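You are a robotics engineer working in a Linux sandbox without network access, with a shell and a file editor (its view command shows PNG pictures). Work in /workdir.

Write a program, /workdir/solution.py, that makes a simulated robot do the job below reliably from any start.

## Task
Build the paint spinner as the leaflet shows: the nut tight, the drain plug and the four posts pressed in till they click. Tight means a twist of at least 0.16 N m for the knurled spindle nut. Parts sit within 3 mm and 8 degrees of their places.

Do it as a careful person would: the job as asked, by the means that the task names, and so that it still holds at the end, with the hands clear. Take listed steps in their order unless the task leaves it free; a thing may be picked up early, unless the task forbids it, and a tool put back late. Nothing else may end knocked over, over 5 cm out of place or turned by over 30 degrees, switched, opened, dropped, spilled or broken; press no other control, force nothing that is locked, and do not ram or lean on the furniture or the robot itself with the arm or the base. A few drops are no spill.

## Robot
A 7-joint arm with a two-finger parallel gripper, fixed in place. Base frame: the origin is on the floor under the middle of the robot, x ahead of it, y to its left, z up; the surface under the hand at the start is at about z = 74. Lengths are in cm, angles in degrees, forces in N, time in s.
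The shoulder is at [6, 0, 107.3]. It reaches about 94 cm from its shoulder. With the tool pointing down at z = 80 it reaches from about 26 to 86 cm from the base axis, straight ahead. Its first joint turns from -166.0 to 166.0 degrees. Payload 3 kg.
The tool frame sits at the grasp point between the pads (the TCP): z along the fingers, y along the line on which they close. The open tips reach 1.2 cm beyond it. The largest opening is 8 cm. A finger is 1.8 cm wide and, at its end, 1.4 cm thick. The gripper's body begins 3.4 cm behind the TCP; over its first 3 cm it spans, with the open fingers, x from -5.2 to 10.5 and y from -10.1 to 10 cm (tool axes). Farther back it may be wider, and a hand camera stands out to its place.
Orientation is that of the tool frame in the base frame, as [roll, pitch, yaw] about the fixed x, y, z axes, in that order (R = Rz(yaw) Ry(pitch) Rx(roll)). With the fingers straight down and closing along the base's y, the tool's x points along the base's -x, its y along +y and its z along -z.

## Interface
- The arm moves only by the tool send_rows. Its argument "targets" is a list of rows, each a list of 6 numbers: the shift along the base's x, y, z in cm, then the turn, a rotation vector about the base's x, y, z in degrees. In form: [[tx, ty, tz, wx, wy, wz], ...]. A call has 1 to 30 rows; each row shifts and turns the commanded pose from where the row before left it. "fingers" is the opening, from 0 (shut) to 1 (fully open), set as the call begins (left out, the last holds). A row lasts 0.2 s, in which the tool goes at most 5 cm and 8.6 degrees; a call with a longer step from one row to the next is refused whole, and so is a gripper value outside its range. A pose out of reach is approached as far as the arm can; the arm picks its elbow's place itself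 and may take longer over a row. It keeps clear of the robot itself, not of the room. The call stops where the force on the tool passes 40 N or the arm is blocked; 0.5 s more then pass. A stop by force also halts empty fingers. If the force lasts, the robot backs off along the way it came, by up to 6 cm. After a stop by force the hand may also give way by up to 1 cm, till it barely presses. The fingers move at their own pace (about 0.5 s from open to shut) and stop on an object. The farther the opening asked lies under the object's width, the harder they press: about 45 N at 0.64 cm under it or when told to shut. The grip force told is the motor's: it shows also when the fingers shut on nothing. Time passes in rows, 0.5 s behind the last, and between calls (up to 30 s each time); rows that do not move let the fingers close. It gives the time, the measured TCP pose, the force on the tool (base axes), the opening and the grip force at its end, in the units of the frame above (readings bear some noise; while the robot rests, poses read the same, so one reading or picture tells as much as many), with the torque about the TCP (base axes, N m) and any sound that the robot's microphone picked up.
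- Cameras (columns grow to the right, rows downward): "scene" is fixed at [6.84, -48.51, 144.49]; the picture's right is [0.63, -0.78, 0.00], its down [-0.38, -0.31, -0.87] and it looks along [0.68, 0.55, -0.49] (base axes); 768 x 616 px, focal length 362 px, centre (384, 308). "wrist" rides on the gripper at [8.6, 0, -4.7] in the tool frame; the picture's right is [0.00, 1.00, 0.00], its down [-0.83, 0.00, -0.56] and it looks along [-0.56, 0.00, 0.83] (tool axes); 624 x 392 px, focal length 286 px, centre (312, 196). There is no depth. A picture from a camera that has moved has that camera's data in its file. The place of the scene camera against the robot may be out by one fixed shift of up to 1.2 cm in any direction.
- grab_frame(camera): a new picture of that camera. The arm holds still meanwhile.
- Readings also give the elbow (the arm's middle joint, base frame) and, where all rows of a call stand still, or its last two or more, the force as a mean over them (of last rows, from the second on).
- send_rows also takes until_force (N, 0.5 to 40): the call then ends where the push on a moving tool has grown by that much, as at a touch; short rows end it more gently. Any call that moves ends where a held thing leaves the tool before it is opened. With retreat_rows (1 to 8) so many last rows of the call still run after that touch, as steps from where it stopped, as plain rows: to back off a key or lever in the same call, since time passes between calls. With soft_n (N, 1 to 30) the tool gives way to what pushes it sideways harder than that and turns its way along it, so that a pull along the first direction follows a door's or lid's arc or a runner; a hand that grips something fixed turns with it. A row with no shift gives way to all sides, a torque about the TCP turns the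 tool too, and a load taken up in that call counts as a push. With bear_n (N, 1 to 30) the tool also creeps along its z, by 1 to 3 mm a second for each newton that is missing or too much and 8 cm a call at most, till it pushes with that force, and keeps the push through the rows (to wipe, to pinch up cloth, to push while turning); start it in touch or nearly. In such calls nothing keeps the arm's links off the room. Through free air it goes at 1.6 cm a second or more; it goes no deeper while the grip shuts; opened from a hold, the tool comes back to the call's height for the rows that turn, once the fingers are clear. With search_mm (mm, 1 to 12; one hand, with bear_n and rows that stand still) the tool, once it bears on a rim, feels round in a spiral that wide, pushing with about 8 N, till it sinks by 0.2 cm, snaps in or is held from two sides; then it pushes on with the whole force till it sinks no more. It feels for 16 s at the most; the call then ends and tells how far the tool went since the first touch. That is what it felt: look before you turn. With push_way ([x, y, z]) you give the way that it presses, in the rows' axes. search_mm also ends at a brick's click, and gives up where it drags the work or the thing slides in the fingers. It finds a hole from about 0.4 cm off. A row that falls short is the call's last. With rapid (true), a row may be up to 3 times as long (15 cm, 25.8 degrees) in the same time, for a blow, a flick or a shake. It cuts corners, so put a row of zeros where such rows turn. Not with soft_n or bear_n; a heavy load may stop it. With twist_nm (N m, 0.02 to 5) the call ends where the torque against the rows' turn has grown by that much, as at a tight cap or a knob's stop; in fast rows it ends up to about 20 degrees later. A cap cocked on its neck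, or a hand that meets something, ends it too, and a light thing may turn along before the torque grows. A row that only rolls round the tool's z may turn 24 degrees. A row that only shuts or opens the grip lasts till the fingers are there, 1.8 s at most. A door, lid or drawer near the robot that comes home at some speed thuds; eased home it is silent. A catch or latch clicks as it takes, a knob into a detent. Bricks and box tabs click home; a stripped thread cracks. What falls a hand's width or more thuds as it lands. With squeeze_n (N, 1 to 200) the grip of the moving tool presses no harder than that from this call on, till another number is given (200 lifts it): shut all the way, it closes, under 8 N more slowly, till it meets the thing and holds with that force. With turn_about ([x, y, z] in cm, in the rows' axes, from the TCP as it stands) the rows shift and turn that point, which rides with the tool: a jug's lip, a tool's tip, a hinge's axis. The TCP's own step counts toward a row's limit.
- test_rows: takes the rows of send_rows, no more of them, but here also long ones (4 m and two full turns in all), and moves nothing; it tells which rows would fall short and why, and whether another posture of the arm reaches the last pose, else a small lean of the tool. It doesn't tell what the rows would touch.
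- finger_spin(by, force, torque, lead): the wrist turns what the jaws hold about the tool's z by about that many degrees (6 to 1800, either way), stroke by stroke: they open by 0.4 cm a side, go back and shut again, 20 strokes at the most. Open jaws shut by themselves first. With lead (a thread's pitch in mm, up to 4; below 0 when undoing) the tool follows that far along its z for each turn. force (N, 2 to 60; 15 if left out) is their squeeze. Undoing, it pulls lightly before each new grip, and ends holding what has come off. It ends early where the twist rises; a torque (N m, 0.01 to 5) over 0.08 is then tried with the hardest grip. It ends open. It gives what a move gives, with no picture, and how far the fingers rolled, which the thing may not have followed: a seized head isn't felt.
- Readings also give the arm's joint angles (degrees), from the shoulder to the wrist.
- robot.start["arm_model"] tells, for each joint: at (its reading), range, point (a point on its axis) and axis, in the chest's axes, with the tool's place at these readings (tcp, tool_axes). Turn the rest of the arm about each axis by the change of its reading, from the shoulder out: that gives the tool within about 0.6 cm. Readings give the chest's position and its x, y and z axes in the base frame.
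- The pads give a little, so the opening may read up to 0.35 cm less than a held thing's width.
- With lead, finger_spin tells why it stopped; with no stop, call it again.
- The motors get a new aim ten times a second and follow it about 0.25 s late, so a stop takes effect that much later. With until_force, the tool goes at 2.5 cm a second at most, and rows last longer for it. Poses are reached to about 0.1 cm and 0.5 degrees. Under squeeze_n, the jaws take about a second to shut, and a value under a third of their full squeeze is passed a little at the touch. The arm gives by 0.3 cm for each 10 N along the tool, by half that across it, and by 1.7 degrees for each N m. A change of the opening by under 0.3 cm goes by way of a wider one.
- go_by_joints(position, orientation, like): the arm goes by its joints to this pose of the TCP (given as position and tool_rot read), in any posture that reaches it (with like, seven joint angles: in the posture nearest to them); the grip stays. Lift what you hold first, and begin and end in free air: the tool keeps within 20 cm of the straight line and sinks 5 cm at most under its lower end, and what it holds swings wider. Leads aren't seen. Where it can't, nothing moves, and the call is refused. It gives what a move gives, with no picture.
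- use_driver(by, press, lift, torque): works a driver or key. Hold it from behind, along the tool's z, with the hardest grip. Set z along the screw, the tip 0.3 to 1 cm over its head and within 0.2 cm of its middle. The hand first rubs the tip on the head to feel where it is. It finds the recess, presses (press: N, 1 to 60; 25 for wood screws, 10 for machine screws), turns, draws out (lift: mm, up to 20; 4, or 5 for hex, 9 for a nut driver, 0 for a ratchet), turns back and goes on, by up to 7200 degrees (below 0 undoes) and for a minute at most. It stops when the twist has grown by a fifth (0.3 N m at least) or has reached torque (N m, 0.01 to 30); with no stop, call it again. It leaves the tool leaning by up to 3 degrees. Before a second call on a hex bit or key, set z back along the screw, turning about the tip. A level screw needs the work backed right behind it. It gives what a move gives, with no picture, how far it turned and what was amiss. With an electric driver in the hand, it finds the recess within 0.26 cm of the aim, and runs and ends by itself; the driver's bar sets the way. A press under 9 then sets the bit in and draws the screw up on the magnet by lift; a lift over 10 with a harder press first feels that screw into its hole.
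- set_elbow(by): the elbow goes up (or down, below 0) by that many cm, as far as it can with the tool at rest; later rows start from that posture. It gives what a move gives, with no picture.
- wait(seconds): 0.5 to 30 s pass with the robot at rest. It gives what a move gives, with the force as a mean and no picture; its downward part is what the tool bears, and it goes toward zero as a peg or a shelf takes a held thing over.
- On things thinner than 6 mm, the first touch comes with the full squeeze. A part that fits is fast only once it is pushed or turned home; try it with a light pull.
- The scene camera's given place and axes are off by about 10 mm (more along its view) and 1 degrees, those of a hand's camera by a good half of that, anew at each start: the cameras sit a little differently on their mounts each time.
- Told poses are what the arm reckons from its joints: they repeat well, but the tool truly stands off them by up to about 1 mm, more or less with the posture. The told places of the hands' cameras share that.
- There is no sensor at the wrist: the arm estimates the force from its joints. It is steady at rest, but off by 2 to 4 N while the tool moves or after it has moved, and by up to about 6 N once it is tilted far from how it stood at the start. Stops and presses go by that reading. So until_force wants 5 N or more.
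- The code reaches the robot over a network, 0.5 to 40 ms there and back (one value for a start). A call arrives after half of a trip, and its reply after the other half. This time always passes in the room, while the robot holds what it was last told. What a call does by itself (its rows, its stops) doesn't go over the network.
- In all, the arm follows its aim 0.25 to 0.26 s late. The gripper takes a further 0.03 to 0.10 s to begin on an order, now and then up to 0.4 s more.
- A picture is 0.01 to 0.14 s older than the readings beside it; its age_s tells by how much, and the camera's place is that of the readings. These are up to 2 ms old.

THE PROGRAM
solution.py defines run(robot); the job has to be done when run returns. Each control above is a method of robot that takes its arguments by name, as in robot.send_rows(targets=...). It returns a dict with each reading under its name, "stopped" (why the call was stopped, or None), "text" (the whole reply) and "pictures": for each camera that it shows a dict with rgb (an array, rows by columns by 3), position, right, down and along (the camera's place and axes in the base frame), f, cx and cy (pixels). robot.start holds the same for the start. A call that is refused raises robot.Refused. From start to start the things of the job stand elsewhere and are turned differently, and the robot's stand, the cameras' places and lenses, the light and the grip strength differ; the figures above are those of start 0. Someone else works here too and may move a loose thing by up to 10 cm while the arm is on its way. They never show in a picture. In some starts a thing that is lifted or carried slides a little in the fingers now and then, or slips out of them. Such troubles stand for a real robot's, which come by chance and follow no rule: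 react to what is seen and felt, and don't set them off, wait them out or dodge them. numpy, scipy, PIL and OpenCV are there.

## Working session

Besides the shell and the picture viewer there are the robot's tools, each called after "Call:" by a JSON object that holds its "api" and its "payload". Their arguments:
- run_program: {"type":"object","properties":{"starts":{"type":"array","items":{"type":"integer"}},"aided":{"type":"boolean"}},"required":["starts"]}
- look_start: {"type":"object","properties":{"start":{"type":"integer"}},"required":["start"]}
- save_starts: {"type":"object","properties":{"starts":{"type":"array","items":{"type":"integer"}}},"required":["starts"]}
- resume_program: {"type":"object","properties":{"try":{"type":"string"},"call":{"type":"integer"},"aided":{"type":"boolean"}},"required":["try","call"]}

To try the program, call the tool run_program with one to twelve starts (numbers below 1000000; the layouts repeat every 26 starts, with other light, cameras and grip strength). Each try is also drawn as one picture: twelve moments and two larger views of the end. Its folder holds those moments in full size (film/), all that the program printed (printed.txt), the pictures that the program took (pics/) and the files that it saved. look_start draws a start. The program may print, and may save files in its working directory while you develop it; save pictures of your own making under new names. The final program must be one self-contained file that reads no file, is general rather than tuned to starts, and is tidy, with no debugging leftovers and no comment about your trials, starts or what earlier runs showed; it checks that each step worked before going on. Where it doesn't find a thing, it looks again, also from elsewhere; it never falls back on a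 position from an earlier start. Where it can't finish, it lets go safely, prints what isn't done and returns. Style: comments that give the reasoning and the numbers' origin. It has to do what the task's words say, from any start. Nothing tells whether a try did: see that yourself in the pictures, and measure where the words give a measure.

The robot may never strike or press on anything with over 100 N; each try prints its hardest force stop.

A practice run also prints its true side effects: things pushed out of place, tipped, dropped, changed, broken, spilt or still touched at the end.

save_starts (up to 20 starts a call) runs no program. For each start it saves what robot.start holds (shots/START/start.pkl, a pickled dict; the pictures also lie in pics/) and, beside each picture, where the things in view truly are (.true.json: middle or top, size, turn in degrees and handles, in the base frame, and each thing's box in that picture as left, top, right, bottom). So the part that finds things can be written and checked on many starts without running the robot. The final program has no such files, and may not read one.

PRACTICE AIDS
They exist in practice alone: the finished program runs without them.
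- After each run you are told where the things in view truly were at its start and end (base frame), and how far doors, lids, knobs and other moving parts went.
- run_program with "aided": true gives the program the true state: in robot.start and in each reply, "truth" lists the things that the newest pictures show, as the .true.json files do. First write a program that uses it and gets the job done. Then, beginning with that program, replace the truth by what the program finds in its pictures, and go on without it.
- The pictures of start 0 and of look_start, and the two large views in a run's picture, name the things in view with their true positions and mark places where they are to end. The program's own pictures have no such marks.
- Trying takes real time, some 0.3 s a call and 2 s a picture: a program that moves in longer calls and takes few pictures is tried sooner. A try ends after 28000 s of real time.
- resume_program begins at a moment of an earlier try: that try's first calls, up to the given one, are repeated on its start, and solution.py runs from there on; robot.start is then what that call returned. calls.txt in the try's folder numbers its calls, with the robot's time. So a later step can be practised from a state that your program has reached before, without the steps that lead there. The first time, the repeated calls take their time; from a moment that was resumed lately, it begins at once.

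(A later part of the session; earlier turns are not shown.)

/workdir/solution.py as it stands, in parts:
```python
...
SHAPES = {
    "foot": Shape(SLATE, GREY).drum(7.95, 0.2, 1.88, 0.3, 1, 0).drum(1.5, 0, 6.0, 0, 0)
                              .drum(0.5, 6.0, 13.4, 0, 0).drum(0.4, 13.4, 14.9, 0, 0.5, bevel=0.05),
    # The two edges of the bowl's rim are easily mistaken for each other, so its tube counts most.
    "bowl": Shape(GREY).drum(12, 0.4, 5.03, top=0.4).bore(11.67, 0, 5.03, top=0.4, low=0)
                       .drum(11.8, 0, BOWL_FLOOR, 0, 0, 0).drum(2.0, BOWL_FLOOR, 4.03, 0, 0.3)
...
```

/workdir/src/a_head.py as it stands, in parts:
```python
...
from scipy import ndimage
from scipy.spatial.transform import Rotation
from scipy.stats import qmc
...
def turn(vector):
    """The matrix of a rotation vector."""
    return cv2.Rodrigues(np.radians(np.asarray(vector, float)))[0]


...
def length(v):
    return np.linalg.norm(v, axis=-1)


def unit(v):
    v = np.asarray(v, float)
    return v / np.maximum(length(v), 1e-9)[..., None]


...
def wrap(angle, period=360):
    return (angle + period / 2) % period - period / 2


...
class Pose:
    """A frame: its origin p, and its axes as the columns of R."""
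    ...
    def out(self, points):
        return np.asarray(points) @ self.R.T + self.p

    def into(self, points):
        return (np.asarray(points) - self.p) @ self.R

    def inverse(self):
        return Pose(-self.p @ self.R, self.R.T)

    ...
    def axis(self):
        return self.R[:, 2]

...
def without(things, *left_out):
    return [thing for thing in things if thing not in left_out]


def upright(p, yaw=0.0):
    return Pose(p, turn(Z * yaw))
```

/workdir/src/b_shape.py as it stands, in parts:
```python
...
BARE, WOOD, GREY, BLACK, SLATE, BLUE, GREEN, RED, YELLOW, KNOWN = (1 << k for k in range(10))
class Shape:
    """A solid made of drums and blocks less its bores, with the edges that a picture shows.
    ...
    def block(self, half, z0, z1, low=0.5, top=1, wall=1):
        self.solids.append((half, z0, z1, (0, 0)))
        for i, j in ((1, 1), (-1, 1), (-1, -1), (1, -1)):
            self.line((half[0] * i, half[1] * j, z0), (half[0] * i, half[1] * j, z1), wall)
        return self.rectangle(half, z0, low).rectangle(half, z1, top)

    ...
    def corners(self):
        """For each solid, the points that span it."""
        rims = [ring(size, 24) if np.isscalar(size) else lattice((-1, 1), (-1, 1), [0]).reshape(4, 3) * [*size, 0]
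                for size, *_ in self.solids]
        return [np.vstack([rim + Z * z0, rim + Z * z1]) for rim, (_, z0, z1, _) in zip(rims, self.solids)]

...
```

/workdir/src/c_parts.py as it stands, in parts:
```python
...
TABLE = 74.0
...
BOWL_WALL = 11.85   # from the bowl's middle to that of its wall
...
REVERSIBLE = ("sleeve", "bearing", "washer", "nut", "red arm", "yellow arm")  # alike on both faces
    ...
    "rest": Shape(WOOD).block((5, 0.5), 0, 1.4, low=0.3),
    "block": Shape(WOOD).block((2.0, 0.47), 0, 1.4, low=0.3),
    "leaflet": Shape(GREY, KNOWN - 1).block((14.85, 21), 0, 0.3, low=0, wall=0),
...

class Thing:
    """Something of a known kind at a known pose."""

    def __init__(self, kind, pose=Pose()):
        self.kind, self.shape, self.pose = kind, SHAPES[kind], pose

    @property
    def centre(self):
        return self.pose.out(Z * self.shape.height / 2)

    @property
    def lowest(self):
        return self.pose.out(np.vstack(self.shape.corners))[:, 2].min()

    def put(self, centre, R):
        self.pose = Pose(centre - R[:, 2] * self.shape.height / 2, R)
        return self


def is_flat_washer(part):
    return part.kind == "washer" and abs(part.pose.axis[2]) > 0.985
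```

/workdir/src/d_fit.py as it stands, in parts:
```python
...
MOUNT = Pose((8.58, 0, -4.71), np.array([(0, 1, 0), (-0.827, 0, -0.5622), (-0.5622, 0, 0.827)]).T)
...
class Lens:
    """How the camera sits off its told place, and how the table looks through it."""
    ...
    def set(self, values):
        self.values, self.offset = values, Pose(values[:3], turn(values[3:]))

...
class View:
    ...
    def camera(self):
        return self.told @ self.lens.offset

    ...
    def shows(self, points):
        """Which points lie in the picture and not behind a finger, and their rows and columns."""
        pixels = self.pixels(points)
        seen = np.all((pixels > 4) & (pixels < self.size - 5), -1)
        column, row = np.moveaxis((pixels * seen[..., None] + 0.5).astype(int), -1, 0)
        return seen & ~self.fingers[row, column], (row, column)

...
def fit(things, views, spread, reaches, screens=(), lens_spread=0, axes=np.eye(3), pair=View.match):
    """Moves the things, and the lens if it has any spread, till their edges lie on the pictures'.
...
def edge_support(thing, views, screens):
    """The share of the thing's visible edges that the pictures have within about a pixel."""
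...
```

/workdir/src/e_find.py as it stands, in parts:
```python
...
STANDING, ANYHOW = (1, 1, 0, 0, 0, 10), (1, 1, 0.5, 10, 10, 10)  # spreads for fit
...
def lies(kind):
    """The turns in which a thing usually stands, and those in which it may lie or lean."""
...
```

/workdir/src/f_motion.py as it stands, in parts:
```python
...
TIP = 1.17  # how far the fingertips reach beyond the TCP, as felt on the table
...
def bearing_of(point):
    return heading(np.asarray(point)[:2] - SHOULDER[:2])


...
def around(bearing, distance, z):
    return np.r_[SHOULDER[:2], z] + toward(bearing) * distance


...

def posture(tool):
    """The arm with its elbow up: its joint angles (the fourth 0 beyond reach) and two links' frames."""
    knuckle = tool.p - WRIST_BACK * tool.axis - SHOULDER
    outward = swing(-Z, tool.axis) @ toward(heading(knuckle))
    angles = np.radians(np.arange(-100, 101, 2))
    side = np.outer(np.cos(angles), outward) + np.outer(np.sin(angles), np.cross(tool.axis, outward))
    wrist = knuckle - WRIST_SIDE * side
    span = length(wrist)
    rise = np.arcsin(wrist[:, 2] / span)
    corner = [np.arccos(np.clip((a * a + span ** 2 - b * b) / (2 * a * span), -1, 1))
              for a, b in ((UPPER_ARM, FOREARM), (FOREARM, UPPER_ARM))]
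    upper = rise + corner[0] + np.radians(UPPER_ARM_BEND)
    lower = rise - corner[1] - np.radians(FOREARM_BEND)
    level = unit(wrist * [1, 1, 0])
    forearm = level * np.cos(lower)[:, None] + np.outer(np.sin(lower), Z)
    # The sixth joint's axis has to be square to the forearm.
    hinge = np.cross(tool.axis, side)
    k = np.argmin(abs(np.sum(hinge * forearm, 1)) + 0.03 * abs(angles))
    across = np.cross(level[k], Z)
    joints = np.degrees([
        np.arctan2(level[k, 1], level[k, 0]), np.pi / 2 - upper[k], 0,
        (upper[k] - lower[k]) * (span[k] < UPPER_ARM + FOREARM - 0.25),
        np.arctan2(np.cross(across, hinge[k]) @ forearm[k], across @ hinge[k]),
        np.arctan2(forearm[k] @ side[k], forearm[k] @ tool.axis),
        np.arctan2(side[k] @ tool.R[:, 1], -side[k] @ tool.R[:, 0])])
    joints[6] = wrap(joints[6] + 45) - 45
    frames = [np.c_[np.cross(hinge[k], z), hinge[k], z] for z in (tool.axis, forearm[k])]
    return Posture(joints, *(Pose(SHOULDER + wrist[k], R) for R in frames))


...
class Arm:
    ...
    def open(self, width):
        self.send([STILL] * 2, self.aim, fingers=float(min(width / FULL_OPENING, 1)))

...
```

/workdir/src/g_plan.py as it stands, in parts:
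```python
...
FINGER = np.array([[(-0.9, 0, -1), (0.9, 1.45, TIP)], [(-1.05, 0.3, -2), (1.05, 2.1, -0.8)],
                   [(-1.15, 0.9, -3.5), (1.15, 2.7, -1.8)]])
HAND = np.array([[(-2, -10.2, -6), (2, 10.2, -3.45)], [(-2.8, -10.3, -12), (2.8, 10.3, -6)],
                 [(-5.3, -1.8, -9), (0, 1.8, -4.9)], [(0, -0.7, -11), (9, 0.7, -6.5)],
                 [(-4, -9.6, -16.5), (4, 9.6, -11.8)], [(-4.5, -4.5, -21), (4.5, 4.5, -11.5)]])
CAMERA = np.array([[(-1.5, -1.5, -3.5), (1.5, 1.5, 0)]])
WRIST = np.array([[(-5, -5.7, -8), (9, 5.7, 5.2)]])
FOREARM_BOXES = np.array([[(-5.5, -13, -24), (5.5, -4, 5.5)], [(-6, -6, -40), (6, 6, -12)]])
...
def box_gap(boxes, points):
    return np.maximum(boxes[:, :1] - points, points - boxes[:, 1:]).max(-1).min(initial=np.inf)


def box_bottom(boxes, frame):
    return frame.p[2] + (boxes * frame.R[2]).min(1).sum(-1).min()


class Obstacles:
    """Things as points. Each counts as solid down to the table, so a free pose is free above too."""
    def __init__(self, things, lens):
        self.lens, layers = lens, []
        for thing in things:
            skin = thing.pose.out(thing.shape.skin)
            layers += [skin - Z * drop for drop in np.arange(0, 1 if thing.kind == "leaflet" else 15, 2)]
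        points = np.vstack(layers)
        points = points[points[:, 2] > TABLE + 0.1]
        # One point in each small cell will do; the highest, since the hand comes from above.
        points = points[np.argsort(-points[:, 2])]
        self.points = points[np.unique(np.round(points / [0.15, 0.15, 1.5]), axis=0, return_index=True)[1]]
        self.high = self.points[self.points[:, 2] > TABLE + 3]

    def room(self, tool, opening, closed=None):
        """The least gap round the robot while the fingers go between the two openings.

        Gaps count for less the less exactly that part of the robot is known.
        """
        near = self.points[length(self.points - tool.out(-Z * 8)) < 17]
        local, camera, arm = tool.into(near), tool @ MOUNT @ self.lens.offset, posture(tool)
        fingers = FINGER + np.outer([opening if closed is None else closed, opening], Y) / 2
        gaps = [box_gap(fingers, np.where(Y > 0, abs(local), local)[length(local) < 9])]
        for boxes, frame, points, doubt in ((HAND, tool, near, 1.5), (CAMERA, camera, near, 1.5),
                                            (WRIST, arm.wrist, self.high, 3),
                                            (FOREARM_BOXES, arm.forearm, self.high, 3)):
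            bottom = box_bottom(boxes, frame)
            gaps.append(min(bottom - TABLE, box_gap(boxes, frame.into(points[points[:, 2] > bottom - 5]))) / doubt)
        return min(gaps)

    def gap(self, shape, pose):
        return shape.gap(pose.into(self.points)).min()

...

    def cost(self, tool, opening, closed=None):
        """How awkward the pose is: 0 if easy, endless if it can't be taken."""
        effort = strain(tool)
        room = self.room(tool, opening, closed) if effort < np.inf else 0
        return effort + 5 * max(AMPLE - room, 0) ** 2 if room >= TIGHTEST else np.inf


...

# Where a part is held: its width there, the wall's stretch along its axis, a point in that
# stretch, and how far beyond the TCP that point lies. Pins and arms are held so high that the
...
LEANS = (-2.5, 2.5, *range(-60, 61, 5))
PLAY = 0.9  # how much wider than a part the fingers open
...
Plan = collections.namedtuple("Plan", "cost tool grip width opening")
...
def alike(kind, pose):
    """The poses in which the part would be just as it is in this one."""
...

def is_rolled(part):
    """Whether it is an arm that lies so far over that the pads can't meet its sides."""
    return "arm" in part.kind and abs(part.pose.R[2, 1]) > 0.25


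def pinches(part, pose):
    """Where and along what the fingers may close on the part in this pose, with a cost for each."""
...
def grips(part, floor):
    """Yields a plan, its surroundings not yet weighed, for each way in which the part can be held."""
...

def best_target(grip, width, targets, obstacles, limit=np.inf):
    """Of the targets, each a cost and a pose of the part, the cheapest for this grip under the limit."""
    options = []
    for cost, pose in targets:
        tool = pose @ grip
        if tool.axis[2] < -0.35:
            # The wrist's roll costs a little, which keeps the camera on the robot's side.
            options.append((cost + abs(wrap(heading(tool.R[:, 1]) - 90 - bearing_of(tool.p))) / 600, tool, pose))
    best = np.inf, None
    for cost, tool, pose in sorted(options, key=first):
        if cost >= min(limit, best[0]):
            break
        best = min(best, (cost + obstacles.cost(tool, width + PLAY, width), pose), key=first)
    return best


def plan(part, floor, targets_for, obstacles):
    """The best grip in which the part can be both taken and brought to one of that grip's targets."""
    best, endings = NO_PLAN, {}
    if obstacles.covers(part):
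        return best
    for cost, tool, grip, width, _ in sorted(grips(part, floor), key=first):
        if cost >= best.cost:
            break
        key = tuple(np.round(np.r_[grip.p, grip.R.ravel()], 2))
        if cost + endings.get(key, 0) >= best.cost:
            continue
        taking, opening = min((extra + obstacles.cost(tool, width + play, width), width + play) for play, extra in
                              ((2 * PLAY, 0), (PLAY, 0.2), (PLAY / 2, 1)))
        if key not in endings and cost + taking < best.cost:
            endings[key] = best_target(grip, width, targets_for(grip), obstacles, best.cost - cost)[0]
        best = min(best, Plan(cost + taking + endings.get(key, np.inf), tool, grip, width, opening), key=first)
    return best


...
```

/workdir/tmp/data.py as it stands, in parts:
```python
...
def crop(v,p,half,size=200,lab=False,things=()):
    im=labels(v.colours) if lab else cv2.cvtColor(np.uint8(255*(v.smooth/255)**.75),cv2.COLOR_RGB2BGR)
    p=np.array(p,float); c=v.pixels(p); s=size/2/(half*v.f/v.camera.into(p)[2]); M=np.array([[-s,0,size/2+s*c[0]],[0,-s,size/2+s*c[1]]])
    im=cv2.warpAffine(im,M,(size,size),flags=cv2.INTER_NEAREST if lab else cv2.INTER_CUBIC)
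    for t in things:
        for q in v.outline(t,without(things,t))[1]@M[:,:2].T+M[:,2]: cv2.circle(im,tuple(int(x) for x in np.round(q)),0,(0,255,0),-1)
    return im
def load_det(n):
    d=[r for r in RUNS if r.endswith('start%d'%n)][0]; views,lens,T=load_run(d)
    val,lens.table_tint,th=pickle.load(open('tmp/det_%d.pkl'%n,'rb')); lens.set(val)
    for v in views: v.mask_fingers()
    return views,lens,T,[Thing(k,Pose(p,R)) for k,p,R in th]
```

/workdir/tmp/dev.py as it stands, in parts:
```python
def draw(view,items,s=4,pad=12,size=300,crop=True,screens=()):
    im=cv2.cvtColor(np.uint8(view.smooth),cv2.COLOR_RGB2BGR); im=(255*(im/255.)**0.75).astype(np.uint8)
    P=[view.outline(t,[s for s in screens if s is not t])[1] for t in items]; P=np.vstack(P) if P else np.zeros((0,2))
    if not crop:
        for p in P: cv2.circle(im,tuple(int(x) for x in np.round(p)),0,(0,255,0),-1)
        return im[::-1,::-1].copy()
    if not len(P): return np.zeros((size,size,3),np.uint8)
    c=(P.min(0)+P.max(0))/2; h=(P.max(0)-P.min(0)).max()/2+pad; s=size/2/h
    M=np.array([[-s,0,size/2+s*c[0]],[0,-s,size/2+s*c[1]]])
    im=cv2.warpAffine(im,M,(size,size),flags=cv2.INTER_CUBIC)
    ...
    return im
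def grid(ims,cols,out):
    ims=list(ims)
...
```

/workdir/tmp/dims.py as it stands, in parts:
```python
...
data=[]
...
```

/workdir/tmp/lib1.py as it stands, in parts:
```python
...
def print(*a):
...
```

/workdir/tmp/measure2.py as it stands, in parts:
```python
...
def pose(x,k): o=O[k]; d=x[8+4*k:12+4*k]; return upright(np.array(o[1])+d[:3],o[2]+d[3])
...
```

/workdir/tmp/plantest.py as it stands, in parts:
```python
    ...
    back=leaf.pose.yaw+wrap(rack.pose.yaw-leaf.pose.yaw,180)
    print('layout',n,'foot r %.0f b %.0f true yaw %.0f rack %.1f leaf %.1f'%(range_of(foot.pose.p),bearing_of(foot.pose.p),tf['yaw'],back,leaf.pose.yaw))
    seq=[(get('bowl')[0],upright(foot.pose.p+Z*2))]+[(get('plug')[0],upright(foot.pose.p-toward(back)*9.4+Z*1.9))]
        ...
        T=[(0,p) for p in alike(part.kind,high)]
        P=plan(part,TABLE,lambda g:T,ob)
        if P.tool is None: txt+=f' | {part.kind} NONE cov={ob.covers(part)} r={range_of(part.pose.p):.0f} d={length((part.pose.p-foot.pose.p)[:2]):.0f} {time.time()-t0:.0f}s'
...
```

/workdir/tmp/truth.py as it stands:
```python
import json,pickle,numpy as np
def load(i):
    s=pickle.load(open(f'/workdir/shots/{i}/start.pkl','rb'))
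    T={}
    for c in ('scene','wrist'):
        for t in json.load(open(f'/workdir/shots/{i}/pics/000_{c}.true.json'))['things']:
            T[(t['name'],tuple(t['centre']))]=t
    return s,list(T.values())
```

View /workdir/tmp/a.png

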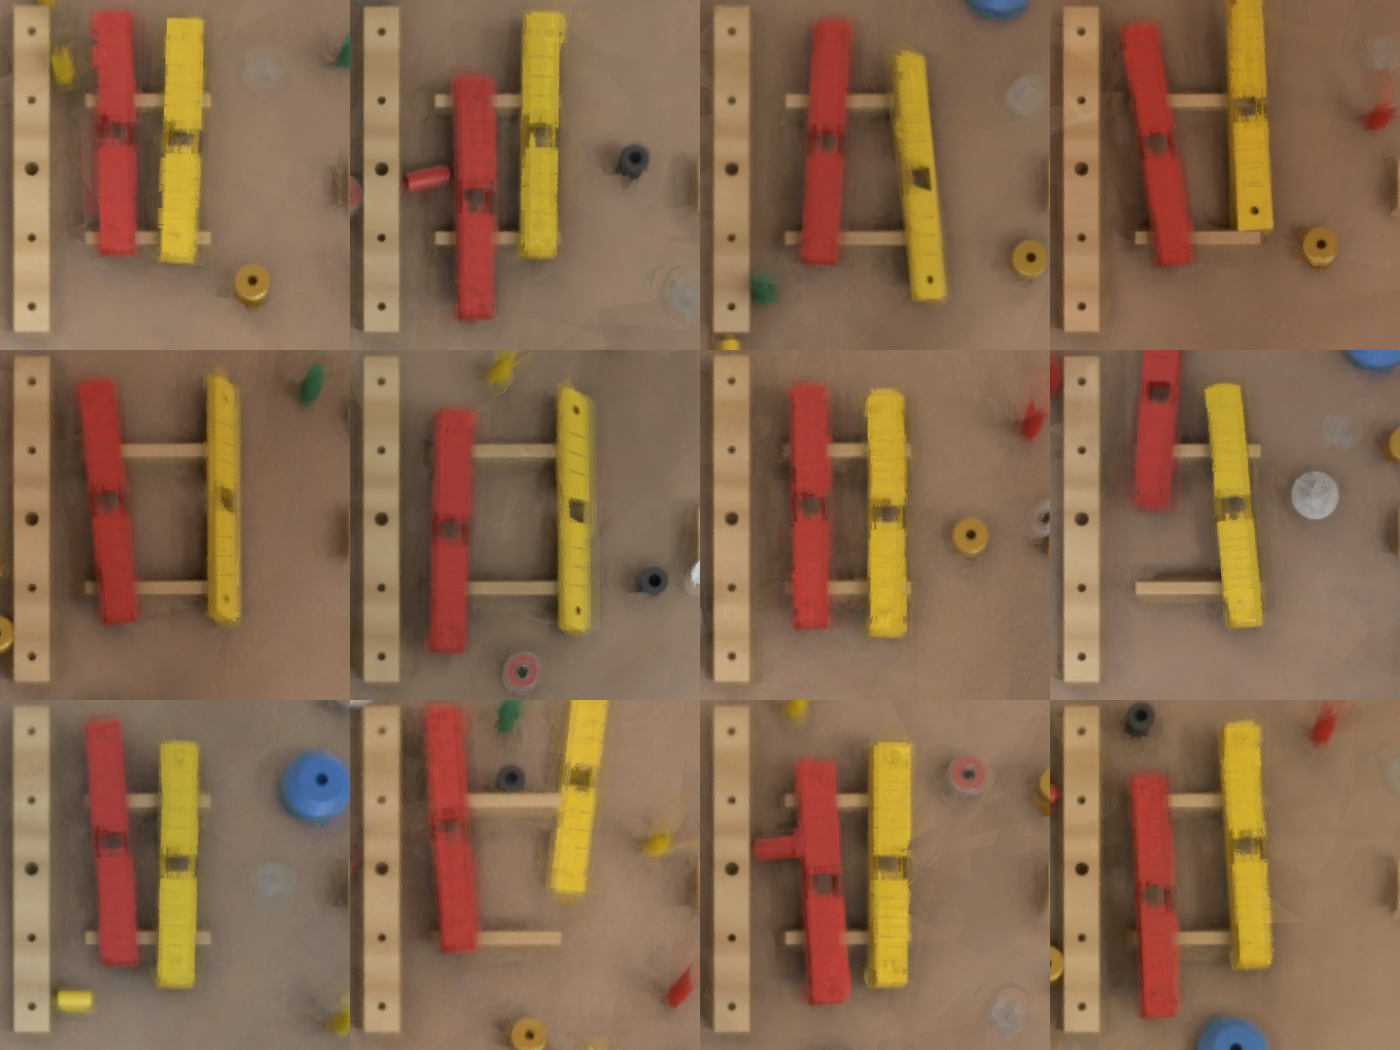

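```bash
cd /workdir && python - <<'EOF'
s=open('src/c_parts.py').read()
s=s.replace('''class Thing:''','''# The rack is part of one wooden stand; these are its other pieces, in the rack's frame.
STAND = [("rest", upright((-5.5, -9.3, 0), 90)), ("rest", upright((5.5, -9.3, 0), 90)),
         ("block", upright((-1.05, -25.95, 0)))]


class Thing:''').replace("}\n\n\n# The rack is","}\n# The rack is")
open('src/c_parts.py','w').write(s)
s=open('src/f_motion.py').read().replace("def posture(tool):","@functools.lru_cache(maxsize=4)\ndef posture(tool):")
open('src/f_motion.py','w').write(s)
s=open('tmp/plantest.py').read()
s=s.replace("    print('layout'","    things=[t for t in things if t.kind not in('rest','block')]+[Thing(k,upright(rack.pose.p,back)@p) for k,p in STAND]\n    print('layout'")
open('tmp/plantest.py','w').write(s)
EOF
export OMP_NUM_THREADS=1 OPENBLAS_NUM_THREADS=1; python -m cProfile -s tottime tmp/plantest.py 1 | head -30
python - <<'EOF'
exec(open('/workdir/tmp/data.py').read())
val,tint,th=pickle.load(open('tmp/det_7.pkl','rb')); lens=Lens(); lens.set(val)
things=[Thing(k,Pose(p,R)) for k,p,R in th]
w=[t for t in things if t.kind=='washer'][0]; b=[t for t in things if t.kind=='block'][0]
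print(w.pose.tilt,b.pose.into(w.centre),w.pose.axis@b.pose.R,w.lowest)
ob=Obstacles(without(things,w),lens)
G=sorted(grips(w,TABLE),key=first); print(len(G))
r=[(ob.room(g.tool,g.width+.5,g.width),g.cost) for g in G]; print(sorted(r)[-5:])
EOF
```

```text
layout 1 foot r 72 b 59 true yaw 999 rack 45.0 leaf 42.7
 | plug c=0.6 lean=0/0 play=1.8 1s | bearing c=1.8 lean=10/10 play=1.8 8s | red arm c=0.6 lean=0/0 play=0.9 0s | red post c=2.5 lean=50/40 play=1.8 1s | yellow post c=2.1 lean=10/10 play=1.8 21s | yellow post c=2.4 lean=35/35 play=1.8 3s
         15862741 function calls (15609471 primitive calls) in 37.806 seconds

   Ordered by: internal time

   ncalls  tottime  percall  cumtime  percall filename:lineno(function)
   386858   13.499    0.000   13.499    0.000 {method 'reduce' of 'numpy.ufunc' objects}
    47145    6.456    0.000   17.903    0.000 g_plan.py:16(box_gap)
     9429    3.767    0.000   25.713    0.003 g_plan.py:39(room)
   113666    1.506    0.000    4.978    0.000 numeric.py:1556(cross)
    80107    1.309    0.000    1.321    0.000 a_head.py:83(into)
   682066    1.232    0.000    1.934    0.000 numeric.py:1420(normalize_axis_tuple)
    29300    0.850    0.000    5.842    0.000 g_plan.py:122(grips)
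    51339    0.841    0.000    1.160    0.000 _index_tricks_impl.py:344(__getitem__)
   341033    0.826    0.000    3.141    0.000 numeric.py:1482(moveaxis)
     6392    0.631    0.000    4.227    0.001 f_motion.py:33(posture)
    81176    0.599    0.000    2.485    0.000 _linalg.py:2623(norm)
    46872    0.398    0.000    0.398    0.000 {Rodrigues}
2463846/2462519    0.262    0.000    0.262    0.000 {built-in method builtins.len}
  1364120    0.240    0.000    0.347    0.000 numeric.py:1469(<genexpr>)
   571287    0.227    0.000    0.227    0.000 {built-in method numpy.array}
  1230159    0.218    0.000    0.218    0.000 {built-in method builtins.isinstance}
    36056    0.201    0.000    2.099    0.000 a_head.py:59(angle_between)
   476700    0.175    0.000    0.175    0.000 {method 'transpose' of 'numpy.ndarray' objects}
  1023113    0.169    0.000    0.169    0.000 {built-in method numpy.lib.array_utils.normalize_axis_index}
    62770    0.158    0.000    0.166    0.000 a_head.py:80(out)
    16972    0.155    0.000    4.531    0.000 f_motion.py:64(strain)
341135/155174    0.143    0.000    5.916    0.000 {built-in method builtins.sorted}
    37716    0.143    0.000    0.399    0.000 g_plan.py:20(box_bottom)
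42.18672846624427 [1.11 0.68 1.01] [-0.01  0.67  0.74] 74.00082403372309
340
[(np.float64(0.005498491552057949), np.float64(2.010218523317882)), (np.float64(0.015303354955568116), np.float64(2.0102185233178815)), (np.float64(0.015303354955568227), np.float64(2.010218523317882)), (np.float64(0.01799514184410289), np.float64(2.0102185233178815)), (np.float64(0.017995141844103113), np.float64(2.010218523317882))]
```

```bash
cd /workdir && cat tmp/dims.py | head -40; cat > tmp/v.py <<'EOF'
exec(open('tmp/data.py').read())
ims=[]
for n in (7,5,4,2):
    views,lens,T,things=load_det(n)
    get=lambda k:[t for t in things if t.kind==k]
    leaf=get('leaflet')[0]; rack=get('rack')[0]
    back=leaf.pose.yaw+wrap(rack.pose.yaw-leaf.pose.yaw,180)
    things=[t for t in things if t.kind not in('rest','block')]
    P=upright(rack.pose.p,back)@STAND[2][1]
    vs=sorted([v for v in views if v.shows(P.p)[0]],key=lambda v:length(v.camera.p-P.p))[:8]
    res=[]
    for h in (1.0,1.1,1.2,1.3,1.4):
        for w in (.45,.5,.55,.6):
            SHAPES['block']=Shape(WOOD).block((2.0,w),0,h,low=1); b=Thing('block',P)
            fit([b],vs,STANDING,(5,3,2),things); res.append((round(edge_support(b,vs,things),2),h,w,P.into(b.pose.p),b))
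    res.sort(key=first); print([r[:4] for r in res[-3:]])
    ims+=[crop(v,P.p+Z*.6,3.5,330,things=things+[res[-1][-1]]) for v in vs[:3]]
grid(ims,4,'tmp/a.png')
EOF
python tmp/v.py
```

```text
exec(open('tmp/data.py').read())
cal=pickle.load(open('tmp/cal0.pkl','rb'))
data=[]
for d in RUNS:
    if d.endswith(('start4','start11')): continue
    views,lens,T=load_run(d); c,th=cal[d]; lens.set(c[:6]); things=[Thing(k,Pose(p,R)) for k,p,R in th]
    views=[v for v in views if v.tag!='r1']
    for v in views: v.mask_fingers()
    fit(things,views,[1,1,0,0,0,3],(3,2),things,lens_spread=.8)
    print(d[-7:],lens.values-c[:6],flush=True)
    cal[d]=(lens.values,[(t.kind,t.pose.p,t.pose.R) for t in things])
    for v in views:
        for t in things:
            if length(t.centre-v.camera.p)>38: continue
            m=v.match(t,2.5,without(things,t))
            if not m.clear.any(): continue
            r0=misses(v,t,m); rad=unit(m.points*[1,1,0])
            Jr=(misses(v,t,m._replace(points=m.points+.01*rad))-r0)/.01; Jz=(misses(v,t,m._replace(points=m.points+.01*Z))-r0)/.01
            for i,p in enumerate(m.points):
                if 'arm' in t.kind: key=(t.kind,0,round(p[2],2)) if p[2] in(0,.8) else None
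                elif t.kind=='hub' and 0.6<length(p[:2])<1.5: key=None
                else: key=(t.kind,round(length(p[:2]),2),'wall' if abs(Jz[i])<1e-3 else round(p[2],2))
                if key: data.append((key,r0[i],Jr[i],Jz[i],m.clear[i]))
pickle.dump(cal,open('tmp/cal0.pkl','wb'))
G={}
for k,*x in data: G.setdefault(k,[]).append(x)
for k,x in sorted(G.items(),key=str):
    x=np.array(x)
    if len(x)<60: continue
    v=np.zeros(2)
    for _ in range(10):
        r=x[:,0]+x[:,1:3]@v; w=x[:,3]/(1+(r/1)**2)**2; J=x[:,1:3].T
        v-=np.linalg.solve((J*w)@J.T+np.eye(2)*10,(J*w)@r+10*v)
    print(k[0],float(k[1]),k[2],len(x),'dr,dz',np.round(v,3).tolist(),'clear %.2f mad %.2f'%(x[:,3].mean(),np.median(abs(r))))
[(np.float64(0.78), 1.1, 0.5, array([ 0.04, -0.06,  0.  ])), (np.float64(0.79), 1.2, 0.45, array([ 0.03, -0.07,  0.  ])), (np.float64(0.8), 1.2, 0.5, array([ 0.03, -0.05,  0.  ]))]
[(np.float64(0.78), 1.1, 0.45, array([ 0.05, -0.08,  0.  ])), (np.float64(0.84), 1.2, 0.5, array([ 0.02, -0.09,  0.  ])), (np.float64(0.85), 1.1, 0.5, array([ 0.05, -0.11,  0.  ]))]
[(np.float64(0.76), 1.3, 0.5, array([-0.  , -0.03,  0.  ])), (np.float64(0.79), 1.2, 0.45, array([ 0.02, -0.03,  0.  ])), (np.float64(0.81), 1.2, 0.5, array([ 0.03, -0.03,  0.  ]))]
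[(np.float64(0.76), 1.2, 0.45, array([-0.08, -0.06,  0.  ])), (np.float64(0.85), 1.1, 0.5, array([-0.04, -0.1 ,  0.  ])), (np.float64(0.85), 1.2, 0.5, array([-0.08, -0.08,  0.  ]))]
```

View /workdir/tmp/a.png

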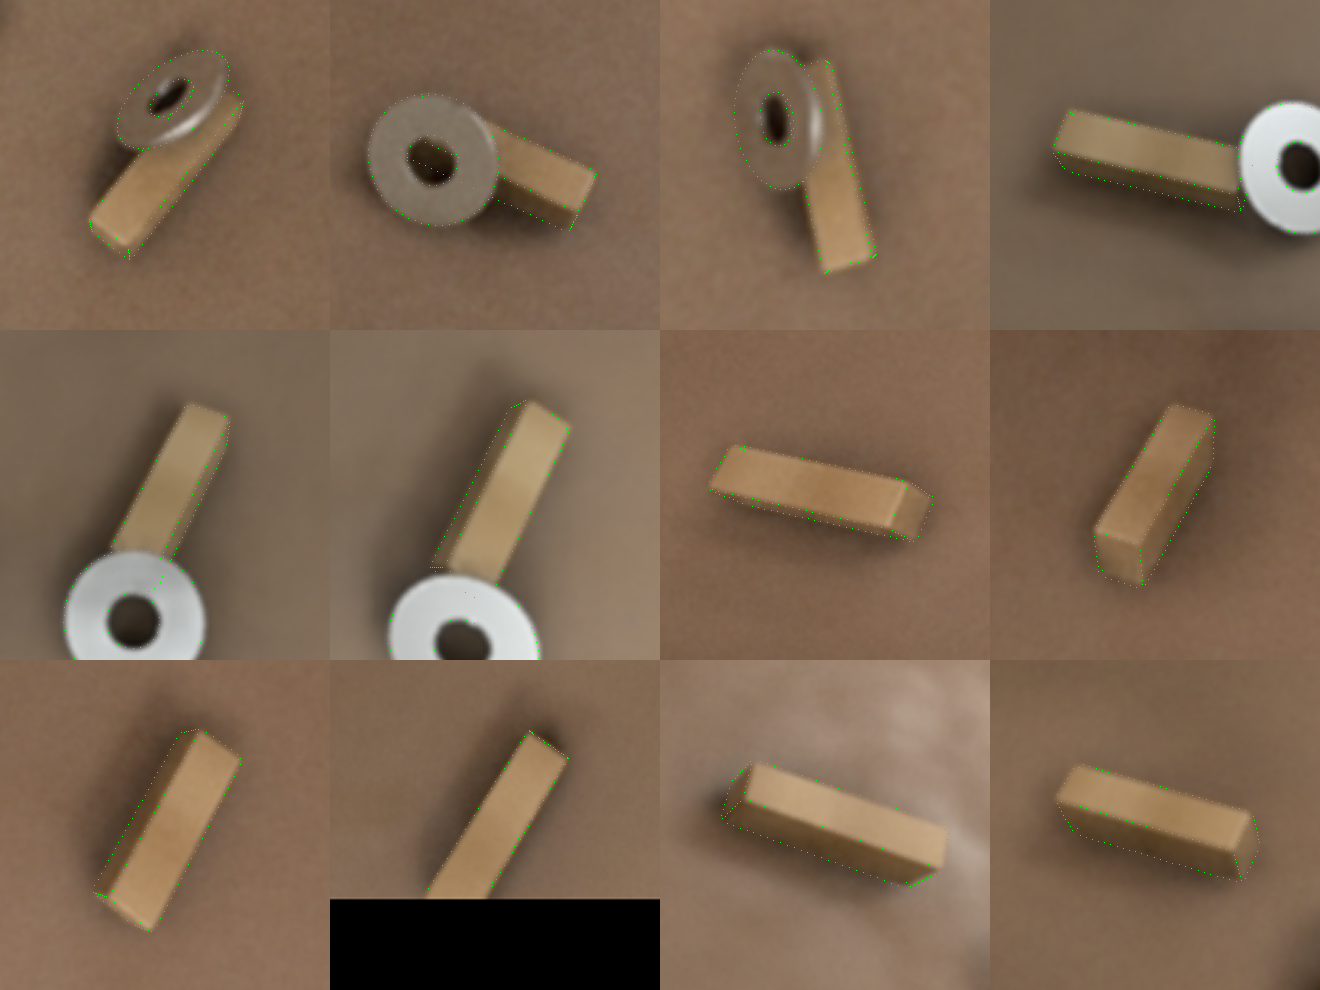

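```bash
cd /workdir && python - <<'EOF'
s=open('src/c_parts.py').read()
s=s.replace("block((2.0, 0.47), 0, 1.4, low=0.3)","block((2.0, 0.5), 0, 1.2, low=0.3)").replace("(-1.05, -25.95, 0)","(-1.05, -26.0, 0)")
open('src/c_parts.py','w').write(s)
s=open('src/g_plan.py').read()
s=s.replace('''    return np.maximum(boxes[:, :1] - points, points - boxes[:, 1:]).max(-1).min(initial=np.inf)''',
'''    points = np.ascontiguousarray(points.T)
    return np.maximum(boxes[:, 0, :, None] - points, points - boxes[:, 1, :, None]).max(1).min(initial=np.inf)''')
a=s.index("def is_rolled"); b=s.index("def best_target")
s=s[:a]+'''def pinches(kind, pose):
    """Where and along what the fingers may close on a part in this pose, with a cost for each."""
    middle, (along, across, axis) = pose.out(Z * HOLDS[kind].point), pose.R.T
    if kind == "bowl":
        return [(middle + BOWL_WALL * across, side * across, 0) for side in (1, -1)]
    ways = [(turn(axis * spin) @ across, 0) for spin in range(0, 90 if kind == "hub" else 1, 10)]
    if abs(across[2]) > 0.15:
        # What lies aslant can also be held by its edges: good enough to lay it down elsewhere.
        ways.append((unit(np.cross(Z, along)), 0.5 + 2 * abs(across[2])))
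    return [(middle + off * along, way, cost + 0.3 * abs(off) + 4 * abs(way[2]))
            for off in ((0, 1, -1, 2, -2, 3.5, -3.5) if "arm" in kind else (0,))
            for way, cost in ways if abs(way[2]) < 0.25]


def grips(part, floor):
    """Yields a plan, its surroundings not yet weighed, for each way in which the part can be held."""
    hold, thin = HOLDS[part.kind], is_flat_washer(part)
    for pose in alike(part.kind, part.pose):
        if part.kind in REVERSIBLE and pose.tilt > 100:
            continue
        wall = np.outer(np.linspace(hold.low, hold.high, 12) - hold.point, pose.axis)
        for point, across, cost in pinches(part.kind, pose):
            down = unit(across * across[2] - Z)
            plumb = np.c_[np.cross(across, down), across, down]
            width = 0.35 if part.kind == "bowl" else np.ptp(pose.out(part.shape.corners[0]) @ across)
            for lean, aside in itertools.product(LEANS, (0,) if part.shape.ball > 4 else (0, 0.5, -0.5)):
                R = plumb @ turn(Y * lean)
                tool = Pose(point - R @ [aside, 0, hold.depth], R)
                tips = TIP * -R[2, 2] + 0.9 * abs(R[2, 0]) + (width / 2 + 2) * abs(R[2, 1])
                tool.p[2] = max(tool.p[2], floor + tips + (0.02 if thin else 0.18))
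                # The pads have to cover the part's wall by some margin on every side.
                x, _, z = tool.into(point + wall).T
                if np.min([0.9 - abs(x), TIP - z, z + 1], 0).max() > (0.1 if thin else 0.25):
                    skew = abs(lean) + np.degrees(np.arccos(np.clip(-tool.axis @ pose.axis, -1, 1)))
                    yield Plan(cost + skew / 40 + 2 * abs(aside), tool, pose.inverse() @ tool, width, width)


'''+s[b:]
a=s.index("# Where a part is held"); b=s.index("LEANS =")
s=s[:a]+'''# Where a part is held: its wall's stretch along its axis, a point in that stretch, and how far
# beyond the TCP that point lies. The fingertips have to stay above what the part is set on.
Hold = collections.namedtuple("Hold", "low high point depth")
HOLDS = {
    "bowl": Hold(2, 5, 3.6, 0),
    "plug": Hold(0.5, 2.7, 2.5, 0.35),
    "sleeve": Hold(0, 1.5, 0.75, 0.45),
    "bearing": Hold(0, 1, 0.5, 0.45),
    "shield": Hold(0, 0.8, 0.4, 0.45),
    "hub": Hold(0, 1.6, 1.2, 0.3),
    "red arm": Hold(0, 0.8, 0.4, 0.85),
    "yellow arm": Hold(0, 0.8, 0.4, 0.85),
    "washer": Hold(0, 0.2, 0.1, 0.75),
    "nut": Hold(0, 1.4, 0.9, 0.45),
    "red post": Hold(0.7, 4.1, 3.3, 0),
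    "yellow post": Hold(0.7, 3.3, 2.6, 0),
}
'''+s[b:]
s=s.replace('''        taking, opening = min((extra + obstacles.cost(tool, width + play, width), width + play) for play, extra in
                              ((2 * PLAY, 0), (PLAY, 0.2), (PLAY / 2, 1)))
''','''        taking, opening = min((extra + obstacles.cost(tool, width + play, width), width + play)
                              for play, extra in ((2 * PLAY, 0), (PLAY, 0.2), (PLAY / 2, 1)))
''')
a=s.index("    def room(self"); b=s.index("    def gap(self")
s=s[:a]+'''    @functools.lru_cache(maxsize=1)
    def beside(self, tool):
        """The least gap round all but the fingers, and the points near those, in the tool's frame.

        Gaps count for less the less exactly that part of the robot is known.
        """
        near = self.points[self.tree.query_ball_point(tool.out(-Z * 8), 17)]
        camera, arm, gaps = tool @ MOUNT @ self.lens.offset, posture(tool), []
        for boxes, frame, points, doubt in ((HAND, tool, near, 1.5), (CAMERA, camera, near, 1.5),
                                            (WRIST, arm.wrist, self.points, 3),
                                            (FOREARM_BOXES, arm.forearm, self.points, 3)):
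            bottom = box_bottom(boxes, frame)
            gap = box_gap(boxes, frame.into(points[points[:, 2] > bottom - 1.5 * doubt]))
            gaps.append(min(bottom - TABLE, gap) / doubt)
        local = tool.into(near[length(near - tool.p) < 9])
        return min(gaps), np.where(Y > 0, abs(local), local)

    def room(self, tool, opening, closed):
        """The least gap round the robot while the fingers go between the two openings."""
        gap, points = self.beside(tool)
        return min(gap, box_gap(FINGER + np.outer([closed, opening], Y) / 2, points))

'''+s[b:]
s=s.replace("        self.high = self.points[self.points[:, 2] > TABLE + 3]\n","        self.tree = cKDTree(self.points)\n").replace("def cost(self, tool, opening, closed=None)","def cost(self, tool, opening, closed)")
open('src/g_plan.py','w').write(s)
s=open('src/a_head.py').read().replace("from scipy.spatial.transform","from scipy.spatial import cKDTree\nfrom scipy.spatial.transform")
open('src/a_head.py','w').write(s)
s=open('tmp/plantest.py').read().replace("P=plan(part,TABLE,lambda g:T,ob)","""P=plan(part,TABLE,lambda g:T if abs(g.R[2,1])<.05 else [],ob)
        if P.tool is None: txt+=' | >'; P=plan(part,TABLE,functools.partial(resting,part.kind,around(bearing_of(foot.pose.p)-20,45,TABLE)),ob)""")
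open('tmp/plantest.py','w').write(s)
EOF
export OMP_NUM_THREADS=1 OPENBLAS_NUM_THREADS=1; (timeout 550 python tmp/plantest.py 0 1 2 3 4 5 > tmp/o1.txt 2>&1 & timeout 550 python tmp/plantest.py 7 10 11 13 16 18 > tmp/o2.txt 2>&1; wait); cat tmp/o1.txt tmp/o2.txt | sed 's/ true yaw.*//; s/ play=1.8//g'
```

```text
layout 0 foot r 76 b 26
 | red arm c=0.7 lean=0/0 play=0.9 0s | > | red post NONE cov=False r=88 d=14 3s | yellow post c=5.3 lean=55/55 2s | yellow post c=1.9 lean=2/2 1s
layout 1 foot r 72 b 59
 | plug c=0.6 lean=0/0 0s | bearing c=1.8 lean=10/10 1s | red arm c=0.6 lean=0/0 play=0.9 0s | red post c=2.5 lean=50/40 0s | yellow post c=2.2 lean=20/20 2s | yellow post c=2.4 lean=35/35 1s
layout 2 foot r 65 b 16
 | plug c=1.1 lean=5/5 1s | sleeve c=0.6 lean=2/2 0s | shield c=0.8 lean=15/15 0s | > | yellow arm c=3.9 lean=0/28 1s | red post c=0.8 lean=15/15 1s | red post c=0.6 lean=0/0 0s | yellow post c=0.6 lean=0/0 0s | yellow post c=3.4 lean=20/69 0s
layout 3 foot r 65 b 16
 | sleeve c=0.7 lean=2/2 0s | hub c=0.4 lean=0/0 0s | red arm c=1.2 lean=0/0 0s | yellow arm c=0.7 lean=0/4 0s | yellow post c=3.7 lean=40/40 1s
layout 4 foot r 65 b 16
 | shield c=1.8 lean=35/35 1s | red arm c=1.1 lean=0/0 0s | > | yellow arm c=5.0 lean=0/37 2s | nut c=2.1 lean=20/20 play=0.9 2s | > | red post NONE cov=False r=79 d=14 6s | red post c=0.5 lean=0/0 0s | yellow post c=0.7 lean=2/2 0s | yellow post c=2.2 lean=15/15 3s
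layout 5 foot r 66 b -33
 | plug c=1.8 lean=0/0 1s | shield c=0.8 lean=15/15 0s | red arm c=3.4 lean=15/15 0s | > | yellow arm c=4.9 lean=0/35 2s | washer c=1.5 lean=30/1 1s | nut c=0.7 lean=2/2 1s | red post c=1.7 lean=2/2 1s | yellow post c=1.2 lean=15/15 0s
layout 7 foot r 69 b 24
 | hub c=1.1 lean=15/15 1s | red arm c=0.8 lean=1/0 0s | > | washer c=5.8 lean=10/33 4s | red post c=1.6 lean=30/30 1s | yellow post c=0.8 lean=2/2 1s
layout 10 foot r 71 b 28
 | sleeve c=1.9 lean=35/35 1s | red arm c=0.9 lean=0/6 play=0.9 0s | > | red post NONE cov=False r=81 d=13 5s | yellow post c=0.5 lean=5/5 0s
layout 11 foot r 74 b 22
 | bearing c=1.3 lean=25/25 0s | red arm c=0.6 lean=0/0 play=0.9 0s | red post c=1.7 lean=15/15 2s | yellow post c=0.5 lean=5/5 0s | yellow post c=2.7 lean=20/69 0s
layout 13 foot r 72 b 59
 | plug c=1.5 lean=15/15 0s | sleeve c=2.7 lean=2/2 play=0.5 1s | red arm c=3.5 lean=5/5 play=0.9 0s | > | red post NONE cov=True r=71 d=12 0s
layout 16 foot r 66 b -33
 | plug c=0.6 lean=0/0 0s | hub c=2.3 lean=0/0 1s | red arm c=0.4 lean=0/0 play=0.9 0s | red post c=1.8 lean=25/38 play=0.9 0s | > | yellow post NONE cov=True r=54 d=13 0s
layout 18 foot r 66 b 16
 | plug c=0.7 lean=10/10 0s | red arm c=2.1 lean=0/0 0s | nut c=1.5 lean=15/15 1s | > | red post c=11.3 lean=20/111 play=0.9 6s | yellow post c=1.4 lean=5/5 1s
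```

```bash
cd /workdir && cat runs/011_start17/out.txt | cut -c1-260 | tail -40; grep -n "finger_spin\|twist" runs/011_start17/solution.py runs/010_start17/solution.py | cut -c1-220
```

```text
  tw -169.7 0.34 -1.4 -61.0 88.2 -31.0 -110.0  None
  tw 179.9 0.07 -1.4 -61.0 88.2 -31.0 -110.0  None
  tw 169.8 -0.09 -2.0 -61.0 88.2 -31.0 -110.0  None
  tw 160.3 0.3 -1.2 -61.0 88.2 -31.0 -110.0  None
  tw 150.1 0.11 -1.1 -61.0 88.2 -31.0 -110.0  None
  tw 140.0 -0.02 -0.3 -61.0 88.2 -31.0 -110.0  None
  tw 130.5 0.22 -0.2 -61.0 88.2 -31.0 -110.0  None
  tw 120.3 0.08 -0.3 -61.0 88.2 -31.0 -110.0  None
  tw 110.1 0.02 -0.7 -61.0 88.2 -31.0 -110.0  None
  tw 100.3 0.2 -0.8 -61.0 88.2 -31.0 -110.0  None
  tw 90.2 0.26 -1.5 -61.0 88.2 -31.0 -110.0  None
  tw 79.8 -0.07 -2.6 -61.0 88.2 -31.0 -110.0  None
  tw 70.2 0.1 -2.4 -61.0 88.2 -31.0 -110.0  None
open 429.1 [68.99, 8.06, 88.98] [-179.9, 0.3, 69.7] F [-0.2, -1.4, -2.4] T [0.07, 0.06, 0.0] w 3.98 0.0 
   TRUE nut [69.0, 8.0, 88.2] -61.0 0 [87.5, 88.9]
close 437.7 [68.89, 8.12, 89.02] [-179.9, -0.1, -70.4] F [0.9, 0.6, -1.9] T [-0.03, -0.02, 0.0] w 2.7 27.4 
  tw -79.3 0.27 -1.6 -61.0 88.2 -31.0 -110.0  None
  tw -89.7 0.04 -1.2 -61.0 88.2 -31.0 -110.0  None
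  tw -100.0 0.04 -1.4 -61.0 88.2 -31.0 -110.0  None
  tw -109.8 0.32 1.3 -61.0 88.2 -31.0 -110.0  None
  tw -120.1 0.23 -2.2 -61.0 88.2 -31.0 -110.0  None
  tw -130.2 0.06 -1.6 -61.0 88.2 -31.0 -110.0  None
  tw -139.7 0.32 -2.7 -61.0 88.2 -31.0 -110.0  None
  tw -150.0 0.15 -1.7 -61.0 88.2 -31.0 -110.0  None
  tw -160.4 -0.04 -2.7 -61.0 88.2 -31.0 -110.0  None
  tw -169.7 0.27 -3.0 -61.0 88.2 -31.0 -110.0  None
  tw -179.9 0.14 -1.3 -61.0 88.2 -31.0 -110.0  None
  tw 169.6 -0.08 -1.1 -61.0 88.2 -31.0 -110.0  None
  tw 160.4 0.34 -1.1 -61.0 88.2 -31.0 -110.0  None
  tw 150.1 0.03 -1.5 -61.0 88.2 -31.0 -110.0  None
  tw 139.9 -0.05 -4.0 -61.0 88.2 -31.0 -110.0  None
  tw 130.4 0.18 -3.8 -61.0 88.2 -31.0 -110.0  None
  tw 120.1 0.09 -3.3 -61.0 88.2 -31.0 -110.0  None
  tw 109.8 -0.08 -1.1 -61.0 88.2 -31.0 -110.0  None
  tw 100.2 0.25 -1.2 -61.0 88.2 -31.0 -110.0  None
  tw 89.9 0.06 -1.7 -61.0 88.2 -31.0 -110.0  None
  tw 79.8 0.07 -2.8 -61.0 88.2 -31.0 -110.0  None
  tw 70.2 0.21 -1.2 -61.0 88.2 -31.0 -110.0  None
open 467.9 [69.0, 8.11, 89.04] [179.9, 0.0, 70.2] F [1.3, 0.8, -1.8] T [-0.15, 0.16, -0.05] w 3.98 0.0 
   TRUE nut [69.0, 8.0, 88.2] -61.0 0 [87.5, 88.9]
runs/010_start17/solution.py:70:    o=a.take(robot.finger_spin(by=1800,lead=1.25,torque=0.2,force=30)); brief('spin',o); a.say(n)
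runs/010_start17/solution.py:76:            o=a.send([[0,0,-.004,0,0,-10]]*2+Z0*3,twist_nm=0.5); 
```

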